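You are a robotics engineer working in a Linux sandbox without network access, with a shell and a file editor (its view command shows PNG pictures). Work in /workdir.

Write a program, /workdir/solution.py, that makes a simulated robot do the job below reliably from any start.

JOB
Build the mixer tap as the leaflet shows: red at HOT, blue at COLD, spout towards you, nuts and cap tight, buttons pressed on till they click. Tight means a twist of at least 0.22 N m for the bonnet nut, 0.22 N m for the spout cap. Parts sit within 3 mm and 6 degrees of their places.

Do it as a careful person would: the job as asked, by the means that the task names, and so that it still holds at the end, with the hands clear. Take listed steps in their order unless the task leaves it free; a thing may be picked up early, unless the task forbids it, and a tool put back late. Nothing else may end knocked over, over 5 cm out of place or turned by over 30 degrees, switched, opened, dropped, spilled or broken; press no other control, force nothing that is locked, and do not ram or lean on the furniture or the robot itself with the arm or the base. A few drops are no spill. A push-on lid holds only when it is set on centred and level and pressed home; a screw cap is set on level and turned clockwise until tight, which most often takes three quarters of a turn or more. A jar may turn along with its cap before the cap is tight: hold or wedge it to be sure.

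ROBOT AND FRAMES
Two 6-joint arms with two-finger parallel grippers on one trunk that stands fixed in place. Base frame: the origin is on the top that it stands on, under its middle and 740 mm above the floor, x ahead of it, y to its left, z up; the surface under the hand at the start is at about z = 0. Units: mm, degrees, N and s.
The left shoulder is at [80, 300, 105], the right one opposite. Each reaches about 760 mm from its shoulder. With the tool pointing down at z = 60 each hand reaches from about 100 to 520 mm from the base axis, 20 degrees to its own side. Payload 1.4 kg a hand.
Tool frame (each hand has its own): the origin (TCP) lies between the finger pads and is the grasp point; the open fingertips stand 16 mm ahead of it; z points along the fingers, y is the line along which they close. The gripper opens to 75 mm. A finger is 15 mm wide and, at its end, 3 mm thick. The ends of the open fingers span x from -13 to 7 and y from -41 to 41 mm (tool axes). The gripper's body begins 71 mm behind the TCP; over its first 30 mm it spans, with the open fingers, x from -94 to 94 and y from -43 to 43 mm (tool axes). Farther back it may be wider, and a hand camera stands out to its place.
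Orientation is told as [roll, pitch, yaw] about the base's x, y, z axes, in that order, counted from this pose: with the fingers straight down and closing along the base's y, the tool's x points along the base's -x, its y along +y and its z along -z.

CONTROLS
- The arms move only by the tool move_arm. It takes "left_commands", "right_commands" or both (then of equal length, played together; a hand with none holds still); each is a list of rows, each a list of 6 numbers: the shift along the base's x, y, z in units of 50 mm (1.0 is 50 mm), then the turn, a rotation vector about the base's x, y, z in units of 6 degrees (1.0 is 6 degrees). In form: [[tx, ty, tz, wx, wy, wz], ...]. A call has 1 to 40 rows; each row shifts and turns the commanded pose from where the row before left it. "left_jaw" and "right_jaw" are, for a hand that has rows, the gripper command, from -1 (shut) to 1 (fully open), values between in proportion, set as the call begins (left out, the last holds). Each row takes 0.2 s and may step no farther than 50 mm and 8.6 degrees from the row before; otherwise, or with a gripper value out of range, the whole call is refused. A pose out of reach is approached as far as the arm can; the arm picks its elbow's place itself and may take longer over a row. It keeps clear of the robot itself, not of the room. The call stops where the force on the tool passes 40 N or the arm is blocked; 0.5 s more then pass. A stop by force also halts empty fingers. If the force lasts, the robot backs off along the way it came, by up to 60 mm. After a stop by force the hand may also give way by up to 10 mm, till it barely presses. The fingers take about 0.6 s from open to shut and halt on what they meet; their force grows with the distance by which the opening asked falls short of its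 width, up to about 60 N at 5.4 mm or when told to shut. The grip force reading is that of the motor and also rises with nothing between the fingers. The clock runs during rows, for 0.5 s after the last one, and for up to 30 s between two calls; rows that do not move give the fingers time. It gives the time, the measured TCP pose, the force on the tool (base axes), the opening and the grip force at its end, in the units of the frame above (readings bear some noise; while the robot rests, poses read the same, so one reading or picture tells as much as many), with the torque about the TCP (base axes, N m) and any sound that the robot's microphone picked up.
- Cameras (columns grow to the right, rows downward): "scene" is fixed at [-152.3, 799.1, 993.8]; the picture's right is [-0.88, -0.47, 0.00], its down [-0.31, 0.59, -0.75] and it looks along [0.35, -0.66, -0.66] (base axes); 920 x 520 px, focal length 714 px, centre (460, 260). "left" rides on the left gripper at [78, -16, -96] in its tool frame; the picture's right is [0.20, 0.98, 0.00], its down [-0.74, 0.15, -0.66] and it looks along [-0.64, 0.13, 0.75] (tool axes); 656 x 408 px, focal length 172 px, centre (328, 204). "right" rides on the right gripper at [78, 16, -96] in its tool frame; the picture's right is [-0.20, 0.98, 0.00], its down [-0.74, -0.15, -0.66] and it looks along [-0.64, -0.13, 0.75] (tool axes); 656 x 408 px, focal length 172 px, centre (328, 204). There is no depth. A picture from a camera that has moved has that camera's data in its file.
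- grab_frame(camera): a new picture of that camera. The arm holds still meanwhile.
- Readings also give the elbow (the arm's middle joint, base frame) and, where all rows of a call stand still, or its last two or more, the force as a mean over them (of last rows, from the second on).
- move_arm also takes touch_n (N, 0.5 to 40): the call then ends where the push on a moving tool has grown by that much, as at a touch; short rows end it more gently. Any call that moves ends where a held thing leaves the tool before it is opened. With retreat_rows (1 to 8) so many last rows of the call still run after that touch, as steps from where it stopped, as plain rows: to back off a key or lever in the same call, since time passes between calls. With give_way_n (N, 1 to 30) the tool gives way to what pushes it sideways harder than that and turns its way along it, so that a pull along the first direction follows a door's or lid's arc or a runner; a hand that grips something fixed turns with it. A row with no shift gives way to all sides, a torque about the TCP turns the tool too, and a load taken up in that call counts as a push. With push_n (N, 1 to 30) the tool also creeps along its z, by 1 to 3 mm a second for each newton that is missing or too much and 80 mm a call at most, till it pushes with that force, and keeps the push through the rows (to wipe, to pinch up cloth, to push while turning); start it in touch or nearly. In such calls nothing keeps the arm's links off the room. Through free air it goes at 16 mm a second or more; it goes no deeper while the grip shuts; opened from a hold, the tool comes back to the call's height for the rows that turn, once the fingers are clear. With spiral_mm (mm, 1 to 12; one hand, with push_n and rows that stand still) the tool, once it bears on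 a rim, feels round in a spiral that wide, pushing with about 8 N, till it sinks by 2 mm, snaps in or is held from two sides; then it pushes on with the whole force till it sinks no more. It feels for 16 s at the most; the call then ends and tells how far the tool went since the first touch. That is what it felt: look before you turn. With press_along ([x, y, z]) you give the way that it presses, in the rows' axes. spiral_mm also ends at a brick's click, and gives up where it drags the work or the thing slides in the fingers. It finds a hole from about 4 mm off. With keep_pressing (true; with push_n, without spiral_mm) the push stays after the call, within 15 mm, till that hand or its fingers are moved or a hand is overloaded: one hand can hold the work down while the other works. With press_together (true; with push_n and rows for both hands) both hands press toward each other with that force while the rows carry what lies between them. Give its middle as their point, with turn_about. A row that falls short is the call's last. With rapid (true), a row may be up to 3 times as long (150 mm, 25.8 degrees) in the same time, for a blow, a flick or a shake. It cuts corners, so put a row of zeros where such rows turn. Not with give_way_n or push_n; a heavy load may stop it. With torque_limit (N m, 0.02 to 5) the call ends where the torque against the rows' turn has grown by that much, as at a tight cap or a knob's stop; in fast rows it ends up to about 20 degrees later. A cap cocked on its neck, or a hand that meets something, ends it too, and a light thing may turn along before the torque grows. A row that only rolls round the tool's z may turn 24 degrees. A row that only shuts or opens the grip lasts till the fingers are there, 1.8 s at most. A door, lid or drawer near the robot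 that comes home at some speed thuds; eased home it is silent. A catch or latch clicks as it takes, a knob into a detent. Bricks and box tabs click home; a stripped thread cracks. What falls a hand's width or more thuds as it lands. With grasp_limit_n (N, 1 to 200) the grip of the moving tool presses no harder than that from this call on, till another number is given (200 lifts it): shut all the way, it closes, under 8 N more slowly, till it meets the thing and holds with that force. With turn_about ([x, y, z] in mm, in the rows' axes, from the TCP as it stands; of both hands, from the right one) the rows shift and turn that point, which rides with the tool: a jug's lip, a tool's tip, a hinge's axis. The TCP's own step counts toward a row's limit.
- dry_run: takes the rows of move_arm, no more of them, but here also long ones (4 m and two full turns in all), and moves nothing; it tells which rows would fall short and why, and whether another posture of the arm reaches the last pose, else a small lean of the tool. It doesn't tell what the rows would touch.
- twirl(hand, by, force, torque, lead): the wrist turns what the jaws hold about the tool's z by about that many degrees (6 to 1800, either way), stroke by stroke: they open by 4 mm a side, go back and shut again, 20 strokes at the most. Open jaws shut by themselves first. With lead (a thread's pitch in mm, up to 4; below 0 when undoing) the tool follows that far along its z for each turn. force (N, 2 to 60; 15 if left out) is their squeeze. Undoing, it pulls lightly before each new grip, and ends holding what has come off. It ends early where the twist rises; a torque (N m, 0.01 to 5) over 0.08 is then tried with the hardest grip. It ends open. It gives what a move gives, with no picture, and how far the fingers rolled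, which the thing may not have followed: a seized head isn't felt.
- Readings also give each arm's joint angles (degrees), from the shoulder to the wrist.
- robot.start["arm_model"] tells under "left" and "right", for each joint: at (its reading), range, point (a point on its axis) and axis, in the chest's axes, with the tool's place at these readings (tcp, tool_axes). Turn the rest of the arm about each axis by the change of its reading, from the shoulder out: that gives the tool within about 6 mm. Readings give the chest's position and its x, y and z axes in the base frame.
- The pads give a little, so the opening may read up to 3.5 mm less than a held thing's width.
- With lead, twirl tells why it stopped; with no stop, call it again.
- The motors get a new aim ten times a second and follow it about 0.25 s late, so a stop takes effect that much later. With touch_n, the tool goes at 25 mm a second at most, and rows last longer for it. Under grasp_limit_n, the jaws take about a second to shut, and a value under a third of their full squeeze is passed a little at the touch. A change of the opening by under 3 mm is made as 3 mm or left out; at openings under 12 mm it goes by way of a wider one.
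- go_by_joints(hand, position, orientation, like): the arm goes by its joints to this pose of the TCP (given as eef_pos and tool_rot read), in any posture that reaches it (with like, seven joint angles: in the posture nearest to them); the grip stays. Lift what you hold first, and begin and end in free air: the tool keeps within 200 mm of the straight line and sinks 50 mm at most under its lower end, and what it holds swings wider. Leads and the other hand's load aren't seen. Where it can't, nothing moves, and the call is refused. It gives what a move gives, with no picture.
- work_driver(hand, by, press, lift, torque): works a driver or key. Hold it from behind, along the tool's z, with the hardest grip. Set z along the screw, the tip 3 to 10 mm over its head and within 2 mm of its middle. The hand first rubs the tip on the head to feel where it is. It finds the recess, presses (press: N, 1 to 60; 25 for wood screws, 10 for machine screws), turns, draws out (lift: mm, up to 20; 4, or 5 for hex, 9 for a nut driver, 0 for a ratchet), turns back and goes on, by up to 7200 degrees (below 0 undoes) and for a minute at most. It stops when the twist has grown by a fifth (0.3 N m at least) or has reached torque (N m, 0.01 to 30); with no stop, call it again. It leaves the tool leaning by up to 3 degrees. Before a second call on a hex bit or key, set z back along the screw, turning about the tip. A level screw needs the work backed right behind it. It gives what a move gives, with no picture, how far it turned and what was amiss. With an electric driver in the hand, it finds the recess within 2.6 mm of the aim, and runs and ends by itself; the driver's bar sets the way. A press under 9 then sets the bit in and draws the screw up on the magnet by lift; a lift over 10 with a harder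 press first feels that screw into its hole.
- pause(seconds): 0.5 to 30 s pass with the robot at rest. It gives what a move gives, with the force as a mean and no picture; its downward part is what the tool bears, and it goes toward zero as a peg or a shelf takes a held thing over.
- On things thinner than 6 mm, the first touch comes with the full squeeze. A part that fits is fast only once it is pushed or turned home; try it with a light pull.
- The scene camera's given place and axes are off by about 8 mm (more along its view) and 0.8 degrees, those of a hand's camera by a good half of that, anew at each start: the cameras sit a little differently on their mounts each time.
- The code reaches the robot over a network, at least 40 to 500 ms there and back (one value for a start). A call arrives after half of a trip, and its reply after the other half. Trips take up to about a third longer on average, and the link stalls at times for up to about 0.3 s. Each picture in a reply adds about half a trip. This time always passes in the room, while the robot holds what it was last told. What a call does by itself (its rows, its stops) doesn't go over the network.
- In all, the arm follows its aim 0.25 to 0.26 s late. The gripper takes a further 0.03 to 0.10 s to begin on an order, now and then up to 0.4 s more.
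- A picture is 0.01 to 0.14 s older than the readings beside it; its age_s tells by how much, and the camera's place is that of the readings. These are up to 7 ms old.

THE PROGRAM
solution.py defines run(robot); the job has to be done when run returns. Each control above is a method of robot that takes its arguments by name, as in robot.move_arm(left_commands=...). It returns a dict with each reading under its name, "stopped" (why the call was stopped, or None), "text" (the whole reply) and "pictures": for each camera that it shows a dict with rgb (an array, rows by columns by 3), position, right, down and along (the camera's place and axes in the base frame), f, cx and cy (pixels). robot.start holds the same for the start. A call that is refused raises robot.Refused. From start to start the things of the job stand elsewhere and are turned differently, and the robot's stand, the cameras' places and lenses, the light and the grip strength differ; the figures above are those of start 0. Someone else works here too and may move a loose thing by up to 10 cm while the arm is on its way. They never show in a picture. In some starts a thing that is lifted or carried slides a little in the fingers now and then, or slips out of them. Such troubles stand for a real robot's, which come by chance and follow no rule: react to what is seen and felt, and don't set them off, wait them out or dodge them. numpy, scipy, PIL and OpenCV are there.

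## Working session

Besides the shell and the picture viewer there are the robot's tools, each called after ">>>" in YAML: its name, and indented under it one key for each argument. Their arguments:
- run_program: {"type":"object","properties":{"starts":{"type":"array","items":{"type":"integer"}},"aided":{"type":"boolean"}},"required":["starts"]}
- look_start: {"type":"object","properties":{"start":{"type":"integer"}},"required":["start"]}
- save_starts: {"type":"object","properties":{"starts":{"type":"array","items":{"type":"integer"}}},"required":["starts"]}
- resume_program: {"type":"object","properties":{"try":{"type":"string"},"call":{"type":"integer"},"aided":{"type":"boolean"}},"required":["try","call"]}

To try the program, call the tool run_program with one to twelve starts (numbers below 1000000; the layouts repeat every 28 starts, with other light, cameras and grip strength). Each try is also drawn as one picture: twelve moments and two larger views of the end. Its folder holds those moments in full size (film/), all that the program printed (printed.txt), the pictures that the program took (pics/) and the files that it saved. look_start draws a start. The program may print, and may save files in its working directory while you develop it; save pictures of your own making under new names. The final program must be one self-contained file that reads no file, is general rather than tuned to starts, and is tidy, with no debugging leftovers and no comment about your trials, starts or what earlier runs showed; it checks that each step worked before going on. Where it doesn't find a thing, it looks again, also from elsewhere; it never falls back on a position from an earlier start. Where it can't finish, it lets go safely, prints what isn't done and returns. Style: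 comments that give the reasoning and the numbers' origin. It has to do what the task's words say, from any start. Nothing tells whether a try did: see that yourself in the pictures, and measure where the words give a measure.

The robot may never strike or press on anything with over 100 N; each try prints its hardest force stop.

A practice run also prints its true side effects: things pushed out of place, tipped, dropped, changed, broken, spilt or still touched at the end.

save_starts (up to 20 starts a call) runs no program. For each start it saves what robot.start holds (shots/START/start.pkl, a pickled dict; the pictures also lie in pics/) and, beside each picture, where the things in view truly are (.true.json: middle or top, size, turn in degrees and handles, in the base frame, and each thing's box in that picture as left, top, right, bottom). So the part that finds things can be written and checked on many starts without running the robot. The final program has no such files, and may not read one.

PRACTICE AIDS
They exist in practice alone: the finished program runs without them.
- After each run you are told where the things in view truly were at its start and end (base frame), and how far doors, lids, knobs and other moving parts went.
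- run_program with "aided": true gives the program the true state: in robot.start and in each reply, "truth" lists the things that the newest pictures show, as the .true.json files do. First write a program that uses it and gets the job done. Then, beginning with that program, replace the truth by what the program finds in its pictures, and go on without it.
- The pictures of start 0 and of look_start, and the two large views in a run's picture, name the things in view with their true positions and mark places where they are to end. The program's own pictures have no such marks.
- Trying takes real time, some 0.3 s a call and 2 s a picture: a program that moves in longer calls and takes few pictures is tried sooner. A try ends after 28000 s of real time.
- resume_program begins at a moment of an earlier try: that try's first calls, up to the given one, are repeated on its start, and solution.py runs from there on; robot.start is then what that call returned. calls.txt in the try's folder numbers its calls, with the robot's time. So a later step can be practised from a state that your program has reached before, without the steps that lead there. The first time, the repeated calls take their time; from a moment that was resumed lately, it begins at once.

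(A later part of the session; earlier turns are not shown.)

>>> run_program:
  starts: [1,3,7,12,16,17]
  aided: true

```text
start 1: the program ran to its end; ended at 38 s after 28 calls; force stops 0; side effects: none; picture: runs/007_start1/film.png
truly, at the start (base frame, mm): base plate middle [318.0, 114.0, 17.0], turned 0.0 degrees; deck cover middle [315.0, 19.0, 8.0], turned 8.0 degrees; valve seat middle [172.0, -108.0, 5.0], turned -110.0 degrees; hot cartridge middle [211.0, 229.0, 39.0], turned -99.0 degrees; bell cover middle [426.0, -231.0, 17.0], turned -81.0 degrees; tap knob middle [393.0, 181.0, 12.0], turned -92.0 degrees; bearing ring middle [157.0, -196.0, 4.0], turned -58.0 degrees; valve seat middle [233.0, -123.0, 5.0], turned -88.0 degrees; cold cartridge middle [309.0, 214.0, 39.0], turned -99.0 degrees; bell cover middle [420.0, -318.0, 17.0], turned -82.0 degrees; tap knob middle [525.0, 136.0, 12.0], turned -109.0 degrees; bearing ring middle [179.0, -360.0, 4.0], turned -92.0 degrees; spout middle [423.0, -414.0, 40.0], turned -80.0 degrees; bonnet nut middle [447.0, -79.0, 7.0], turned -121.0 degrees; hot button middle [238.0, -170.0, 6.0], turned -89.0 degrees; bonnet nut middle [414.0, -154.0, 7.0], turned -65.0 degrees
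truly, at the end (base frame, mm): base plate middle [318.0, 114.0, 17.0], turned 0.0 degrees; deck cover middle [315.0, 19.0, 8.0], turned 8.0 degrees; valve seat middle [172.0, -108.0, 5.0], turned -110.0 degrees; bell cover middle [426.0, -231.0, 17.0], turned -81.0 degrees; tap knob middle [393.0, 181.0, 12.0], turned -92.0 degrees; bearing ring middle [157.0, -196.0, 4.0], turned -58.0 degrees; valve seat middle [233.0, -123.0, 5.0], turned -88.0 degrees; bell cover middle [420.0, -318.0, 17.0], turned -82.0 degrees; tap knob middle [525.0, 136.0, 12.0], turned -109.0 degrees; bearing ring middle [179.0, -360.0, 4.0], turned -92.0 degrees; spout middle [423.0, -414.0, 40.0], turned -80.0 degrees; bonnet nut middle [447.0, -79.0, 7.0], turned -121.0 degrees; hot button middle [238.0, -170.0, 6.0], turned -89.0 degrees; bonnet nut middle [414.0, -154.0, 7.0], turned -65.0 degrees; cold button middle [229.0, -217.0, 6.0], turned -108.0 degrees; spout cap middle [207.0, -427.0, 11.0], turned -111.0 degrees

start 3: the program ran to its end; ended at 38 s after 28 calls; force stops 0; side effects: none; picture: runs/007_start3/film.png
truly, at the start (base frame, mm): base plate middle [339.0, 107.0, 17.0], turned 0.0 degrees; deck cover middle [282.0, 23.0, 8.0], turned 5.0 degrees; valve seat middle [175.0, -45.0, 5.0], turned -88.0 degrees; hot cartridge middle [213.0, 229.0, 39.0], turned -96.0 degrees; bell cover middle [423.0, -228.0, 17.0], turned -88.0 degrees; tap knob middle [378.0, 180.0, 12.0], turned -93.0 degrees; bearing ring middle [158.0, -227.0, 4.0], turned -98.0 degrees; valve seat middle [247.0, -109.0, 5.0], turned -89.0 degrees; cold cartridge middle [312.0, 219.0, 39.0], turned -96.0 degrees; bell cover middle [417.0, -300.0, 17.0], turned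 -84.0 degrees; tap knob middle [595.0, 165.0, 12.0], turned -65.0 degrees; bearing ring middle [224.0, -315.0, 4.0], turned -117.0 degrees; diverter middle [262.0, 224.0, 21.0], turned -96.0 degrees; spout middle [387.0, -383.0, 40.0], turned -92.0 degrees; bonnet nut middle [453.0, -65.0, 7.0], turned -113.0 degrees; hot button middle [208.0, -130.0, 6.0], turned -65.0 degrees
truly, at the end (base frame, mm): base plate middle [339.0, 107.0, 17.0], turned 0.0 degrees; deck cover middle [282.0, 23.0, 8.0], turned 5.0 degrees; valve seat middle [175.0, -45.0, 5.0], turned -88.0 degrees; hot cartridge middle [213.0, 229.0, 39.0], turned -96.0 degrees; bell cover middle [423.0, -228.0, 17.0], turned -88.0 degrees; tap knob middle [378.0, 180.0, 12.0], turned -93.0 degrees; bearing ring middle [158.0, -227.0, 4.0], turned -98.0 degrees; valve seat middle [247.0, -109.0, 5.0], turned -89.0 degrees; cold cartridge middle [312.0, 219.0, 39.0], turned -96.0 degrees; bell cover middle [417.0, -300.0, 17.0], turned -84.0 degrees; tap knob middle [595.0, 165.0, 12.0], turned -65.0 degrees; bearing ring middle [224.0, -315.0, 4.0], turned -117.0 degrees; diverter middle [262.0, 224.0, 21.0], turned -96.0 degrees; spout middle [387.0, -383.0, 40.0], turned -92.0 degrees; bonnet nut middle [453.0, -65.0, 7.0], turned -113.0 degrees; hot button middle [208.0, -130.0, 6.0], turned -65.0 degrees

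start 7: the program ran to its end; ended at 31 s after 28 calls; force stops 0; side effects: none; picture: runs/007_start7/film.png
truly, at the start (base frame, mm): base plate middle [343.0, 113.0, 17.0], turned 0.0 degrees; deck cover middle [349.0, 25.0, 8.0], turned 2.0 degrees; valve seat middle [171.0, -114.0, 5.0], turned -74.0 degrees; hot cartridge middle [213.0, 233.0, 39.0], turned -119.0 degrees; bell cover middle [456.0, -241.0, 17.0], turned -87.0 degrees; tap knob middle [401.0, 204.0, 12.0], turned -107.0 degrees; bearing ring middle [201.0, -262.0, 4.0], turned -90.0 degrees; valve seat middle [230.0, -82.0, 5.0], turned -101.0 degrees; cold cartridge middle [300.0, 185.0, 39.0], turned -119.0 degrees; bell cover middle [417.0, -328.0, 17.0], turned -94.0 degrees; tap knob middle [484.0, 189.0, 12.0], turned -87.0 degrees; bearing ring middle [240.0, -376.0, 4.0], turned -76.0 degrees; diverter middle [257.0, 209.0, 21.0], turned -119.0 degrees; spout middle [381.0, -422.0, 40.0], turned -101.0 degrees; bonnet nut middle [430.0, -67.0, 7.0], turned -85.0 degrees; hot button middle [190.0, -167.0, 6.0], turned -91.0 degrees
truly, at the end (base frame, mm): base plate middle [343.0, 113.0, 17.0], turned 0.0 degrees; deck cover middle [349.0, 25.0, 8.0], turned 2.0 degrees; valve seat middle [171.0, -114.0, 5.0], turned -74.0 degrees; bell cover middle [456.0, -241.0, 17.0], turned -87.0 degrees; tap knob middle [401.0, 204.0, 12.0], turned -107.0 degrees; bearing ring middle [201.0, -262.0, 4.0], turned -90.0 degrees; valve seat middle [230.0, -82.0, 5.0], turned -101.0 degrees; bell cover middle [417.0, -328.0, 17.0], turned -94.0 degrees; tap knob middle [484.0, 189.0, 12.0], turned -87.0 degrees; bearing ring middle [240.0, -376.0, 4.0], turned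 -76.0 degrees; spout middle [381.0, -422.0, 40.0], turned -101.0 degrees; bonnet nut middle [430.0, -67.0, 7.0], turned -85.0 degrees; hot button middle [190.0, -167.0, 6.0], turned -91.0 degrees; bonnet nut middle [442.0, -152.0, 7.0], turned -72.0 degrees; cold button middle [229.0, -139.0, 6.0], turned -93.0 degrees; spout cap middle [157.0, -349.0, 11.0], turned -77.0 degrees

start 12: the program ran to its end; ended at 33 s after 28 calls; force stops 0; side effects: none; picture: runs/007_start12/film.png
truly, at the start (base frame, mm): base plate middle [343.0, 113.0, 17.0], turned 0.0 degrees; deck cover middle [338.0, 23.0, 8.0], turned 3.0 degrees; valve seat middle [187.0, -94.0, 5.0], turned -66.0 degrees; hot cartridge middle [205.0, 182.0, 39.0], turned -79.0 degrees; bell cover middle [424.0, -214.0, 17.0], turned -73.0 degrees; tap knob middle [376.0, 194.0, 12.0], turned -90.0 degrees; bearing ring middle [171.0, -269.0, 4.0], turned -100.0 degrees; valve seat middle [183.0, -178.0, 5.0], turned -85.0 degrees; cold cartridge middle [303.0, 201.0, 39.0], turned -79.0 degrees; bell cover middle [418.0, -312.0, 17.0], turned -95.0 degrees; tap knob middle [549.0, 163.0, 12.0], turned -86.0 degrees; bearing ring middle [205.0, -350.0, 4.0], turned -84.0 degrees; diverter middle [254.0, 192.0, 21.0], turned -79.0 degrees; spout middle [468.0, -411.0, 40.0], turned -100.0 degrees; bonnet nut middle [435.0, -58.0, 7.0], turned -100.0 degrees; hot button middle [233.0, -90.0, 6.0], turned -97.0 degrees
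truly, at the end (base frame, mm): base plate middle [343.0, 113.0, 17.0], turned 0.0 degrees; deck cover middle [338.0, 23.0, 8.0], turned 3.0 degrees; valve seat middle [187.0, -94.0, 5.0], turned -66.0 degrees; hot cartridge middle [205.0, 182.0, 39.0], turned -79.0 degrees; bell cover middle [424.0, -214.0, 17.0], turned -73.0 degrees; tap knob middle [376.0, 194.0, 12.0], turned -90.0 degrees; bearing ring middle [171.0, -269.0, 4.0], turned -100.0 degrees; valve seat middle [183.0, -178.0, 5.0], turned -85.0 degrees; bell cover middle [418.0, -312.0, 17.0], turned -95.0 degrees; tap knob middle [549.0, 163.0, 12.0], turned -86.0 degrees; bearing ring middle [205.0, -350.0, 4.0], turned -84.0 degrees; spout middle [468.0, -411.0, 40.0], turned -100.0 degrees; bonnet nut middle [435.0, -58.0, 7.0], turned -100.0 degrees; hot button middle [233.0, -90.0, 6.0], turned -97.0 degrees; bonnet nut middle [415.0, -137.0, 7.0], turned -94.0 degrees; cold button middle [245.0, -267.0, 6.0], turned -75.0 degrees

start 16: the program ran to its end; ended at 40 s after 28 calls; force stops 0; side effects: none; picture: runs/007_start16/film.png
truly, at the start (base frame, mm): base plate middle [309.0, 109.0, 17.0], turned 1.0 degrees; deck cover middle [268.0, 19.0, 8.0], turned 0.0 degrees; valve seat middle [152.0, -96.0, 5.0], turned -123.0 degrees; hot cartridge middle [209.0, 186.0, 39.0], turned -82.0 degrees; bell cover middle [419.0, -220.0, 17.0], turned -103.0 degrees; tap knob middle [383.0, 192.0, 12.0], turned -102.0 degrees; bearing ring middle [209.0, -268.0, 4.0], turned -127.0 degrees; cold cartridge middle [308.0, 200.0, 39.0], turned -82.0 degrees; bell cover middle [411.0, -296.0, 17.0], turned -95.0 degrees; tap knob middle [543.0, 157.0, 12.0],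 turned -109.0 degrees; bearing ring middle [175.0, -337.0, 4.0], turned -92.0 degrees; diverter middle [258.0, 193.0, 21.0], turned -82.0 degrees; spout middle [373.0, -405.0, 40.0], turned -101.0 degrees; bonnet nut middle [463.0, -34.0, 7.0], turned -88.0 degrees; hot button middle [210.0, -118.0, 6.0], turned -98.0 degrees; bonnet nut middle [459.0, -115.0, 7.0], turned -89.0 degrees
truly, at the end (base frame, mm): base plate middle [309.0, 109.0, 17.0], turned 1.0 degrees; deck cover middle [268.0, 19.0, 8.0], turned 0.0 degrees; valve seat middle [152.0, -96.0, 5.0], turned -123.0 degrees; hot cartridge middle [209.0, 186.0, 39.0], turned -82.0 degrees; bell cover middle [419.0, -220.0, 17.0], turned -103.0 degrees; tap knob middle [383.0, 192.0, 12.0], turned -102.0 degrees; bearing ring middle [209.0, -268.0, 4.0], turned -127.0 degrees; valve seat middle [197.0, -73.0, 5.0], turned -84.0 degrees; cold cartridge middle [308.0, 200.0, 39.0], turned -82.0 degrees; bell cover middle [411.0, -296.0, 17.0], turned -95.0 degrees; tap knob middle [543.0, 157.0, 12.0], turned -109.0 degrees; bearing ring middle [175.0, -337.0, 4.0], turned -92.0 degrees; diverter middle [258.0, 193.0, 21.0], turned -82.0 degrees; spout middle [373.0, -405.0, 40.0], turned -101.0 degrees; bonnet nut middle [463.0, -34.0, 7.0], turned -88.0 degrees; hot button middle [210.0, -118.0, 6.0], turned -98.0 degrees

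start 17: the program ran to its end; ended at 34 s after 28 calls; force stops 0; side effects: none; picture: runs/007_start17/film.png
truly, at the start (base frame, mm): base plate middle [343.0, 113.0, 17.0], turned 0.0 degrees; deck cover middle [306.0, 36.0, 8.0], turned 1.0 degrees; valve seat middle [155.0, -153.0, 5.0], turned -88.0 degrees; hot cartridge middle [236.0, 181.0, 39.0], turned -80.0 degrees; bell cover middle [450.0, -234.0, 17.0], turned -81.0 degrees; tap knob middle [402.0, 212.0, 12.0], turned -86.0 degrees; bearing ring middle [171.0, -206.0, 4.0], turned -108.0 degrees; valve seat middle [248.0, -104.0, 5.0], turned -75.0 degrees; cold cartridge middle [334.0, 198.0, 39.0], turned -80.0 degrees; bell cover middle [438.0, -310.0, 17.0], turned -90.0 degrees; tap knob middle [533.0, 173.0, 12.0], turned -69.0 degrees; bearing ring middle [234.0, -322.0, 4.0], turned -88.0 degrees; diverter middle [285.0, 190.0, 21.0], turned -80.0 degrees; spout middle [394.0, -407.0, 40.0], turned -72.0 degrees; bonnet nut middle [427.0, -69.0, 7.0], turned -99.0 degrees; hot button middle [251.0, -256.0, 6.0], turned -82.0 degrees
truly, at the end (base frame, mm): base plate middle [343.0, 113.0, 17.0], turned 0.0 degrees; deck cover middle [306.0, 36.0, 8.0], turned 1.0 degrees; valve seat middle [155.0, -153.0, 5.0], turned -88.0 degrees; hot cartridge middle [236.0, 181.0, 39.0], turned -80.0 degrees; bell cover middle [450.0, -234.0, 17.0], turned -81.0 degrees; tap knob middle [402.0, 212.0, 12.0], turned -86.0 degrees; bearing ring middle [171.0, -206.0, 4.0], turned -108.0 degrees; valve seat middle [248.0, -104.0, 5.0], turned -75.0 degrees; cold cartridge middle [334.0, 198.0, 39.0], turned -80.0 degrees; bell cover middle [438.0, -310.0, 17.0],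 turned -90.0 degrees; tap knob middle [533.0, 173.0, 12.0], turned -69.0 degrees; bearing ring middle [234.0, -322.0, 4.0], turned -88.0 degrees; diverter middle [285.0, 190.0, 21.0], turned -80.0 degrees; spout middle [394.0, -407.0, 40.0], turned -72.0 degrees; bonnet nut middle [427.0, -69.0, 7.0], turned -99.0 degrees; hot button middle [251.0, -256.0, 6.0], turned -82.0 degrees
```

```bash
cd /workdir; ls -la --time-style=full-iso runs/007*/log.pkl runs/007*/solution.py | awk '{print $7,$9}'
```

```text
14:02:01.205333108 runs/007_start1/log.pkl
14:01:33.595562471 runs/007_start1/solution.py
14:01:44.233332296 runs/007_start12/log.pkl
14:01:17.127499602 runs/007_start12/solution.py
14:02:06.141333344 runs/007_start16/log.pkl
14:01:35.680172178 runs/007_start16/solution.py
14:01:45.157332340 runs/007_start17/log.pkl
14:01:17.761480587 runs/007_start17/solution.py
14:01:45.165332341 runs/007_start3/log.pkl
14:01:16.522756391 runs/007_start3/solution.py
14:01:43.213332248 runs/007_start7/log.pkl
14:01:17.486398547 runs/007_start7/solution.py
```

```bash
cd /workdir && ls && cat src/10_base.py && cat ex4.py
```

```text
ba.pkl
cam0.pkl
cam2.pkl
ex1.py
ex2.py
ex3.py
ex4.py
ex_head.py
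kin.py
off1.py
off2.py
off3.py
off4.py
off5.py
off6.py
pics
pnp.py
runs
shots
solution.py
src
start0
util.py
v
vis0.py
"""Builds the mixer tap of the leaflet."""
import cv2
import numpy as np
from scipy.spatial.transform import Rotation

UP = np.array([0.0, 0.0, 1.0])
RAD = np.pi / 180
TOOL_DOWN = np.diag([-1.0, 1.0, -1.0])  # the tool's axes at roll = pitch = yaw = 0
JOINTS = [0, 1, 3, 4, 5, 6]             # the third of the seven listed joints never moves


class Trouble(Exception):
    """A step did not work; the message says what is amiss."""


def turn(degrees):
    """The matrix of a rotation vector given in degrees."""
    angle = np.linalg.norm(degrees)
    if angle < 1e-9:
        return np.eye(3)
    x, y, z = np.asarray(degrees) / angle
    k = np.array([[0, -z, y], [z, 0, -x], [-y, x, 0]])
    return np.eye(3) + np.sin(angle * RAD) * k + (1 - np.cos(angle * RAD)) * k @ k


def turn_of(matrix):
    return Rotation.from_matrix(matrix).as_rotvec(degrees=True)


def attitude(yaw, lean=0.0):
    """Tool axes: fingers down, leaning about their closing line (tips away from the camera)."""
    return turn(yaw * UP) @ turn([0, -lean, 0]) @ TOOL_DOWN


def heading(axes):
    """Yaw of a frame's y axis, which for the tool is its closing line."""
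    return np.arctan2(-axes[0, 1], axes[1, 1]) / RAD


def twists(axes, points):
    """6 x n: the motions (shift at the origin, spin) of one degree about each axis."""
    spin = np.asarray(axes) * RAD
    return np.hstack([np.cross(points, spin), spin]).T


def free_twists(point, axes=np.eye(3)):
    """6 x 6: shifts of 1 mm along the axes, then turns of one degree about them."""
    return np.hstack([np.vstack([axes, np.zeros((3, 3))]), twists(axes.T, point)])


class Chain:
    """The arm as its motors believe it to be (robot.start["arm_model"])."""

    def __init__(self, model, chest):
        self.home = np.array(model["at"])[JOINTS]
        self.limits = np.array(model["range"])[JOINTS]
        self.points = np.array(model["point"])[JOINTS] + chest
        axes = np.array(model["axis"])[JOINTS]
        self.axes = axes / np.linalg.norm(axes, axis=1)[:, None]
        self.tcp = np.array(model["tcp"]) + chest
        self.tool = Rotation.from_matrix(np.array(model["tool_axes"]).T).as_matrix()

    def forward(self, q):
        """TCP, tool axes, and each joint's axis and a point on it."""
        spin, shift = np.eye(3), np.zeros(3)
        axes, points = np.empty((6, 3)), np.empty((6, 3))
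        for i in range(6):
            axes[i], points[i] = spin @ self.axes[i], spin @ self.points[i] + shift
            spin = spin @ turn(self.axes[i] * (q[i] - self.home[i]))
            shift = points[i] - spin @ self.points[i]
        return spin @ self.tcp + shift, spin @ self.tool, axes, points

    def inverse(self, p, R, q):
        """Joint angles for a pose by damped Newton steps from q, and whether they reach it."""
        for _ in range(30):
            at, tool, axes, points = self.forward(q)
            error = np.r_[p - at, 3 * turn_of(R @ tool.T)]  # a degree weighs as 3 mm
            if np.linalg.norm(error) < 0.02:
                return q, True
            jacobian = np.vstack([np.cross(axes, at - points).T * RAD, 3 * axes.T])
            step = np.linalg.solve(jacobian.T @ jacobian + 0.003 * np.eye(6), jacobian.T @ error)
            q = q + step * min(1.0, 25 / np.abs(step).max())
        return q, False

    def margin(self, q):
        """Degrees to the nearest end stop."""
        return min((q - self.limits[:, 0]).min(), (self.limits[:, 1] - q).min())
import pickle
def run(robot):
    log=[]; r=robot.start
    cmd={h:(np.array(r[h+'_eef_pos']),Rotation.from_euler('xyz',r[h+'_tool_rot'],degrees=True).as_matrix()@TOOL_DOWN) for h in('left','right')}
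    def go(h,p,R,still=3,**kw):
        dp=np.array(p)-cmd[h][0]; dr=turn_of(R@cmd[h][1].T); n=int(max(1,np.ceil(np.linalg.norm(dp)/40),np.ceil(np.linalg.norm(dr)/8)))
        r=robot.move_arm(**{h+'_commands':[np.r_[dp/n/50,dr/n/6].tolist()]*n+[[0]*6]*still},**kw); cmd[h]=(np.array(p,float),R)
        if r['stopped'] or 'reach' in r['text']: print(p,r['stopped'],'reach' in r['text'])
        return r
    def look(h,p,yaw,lean):
        r=go(h,p,attitude(yaw,lean)); g=robot.grab_frame(camera=h); log.append(dict(cam=h,pic=g['pictures'][h],truth=g.get('truth'),r=r))
    go('right',[380,-280,150],attitude(0,5),0)
    for a in [((330,-200,155),0,5),((330,-90,155),45,8),((400,-20,150),25,25),((220,-60,150),20,0),((190,-220,150),10,0),((210,-370,150),-20,0),((340,-370,150),-15,5),((450,-340,150),-10,20),((430,-190,155),10,20)]: look('right',*a)
    go('right',[250,-330,150],attitude(0,0),0)
    for a in [((300,60,140),-50,10),((200,190,140),-10,0),((330,200,140),0,5),((470,170,140),-10,20)]: look('left',*a)
    pickle.dump((robot.start,log),open('log.pkl','wb'))
```

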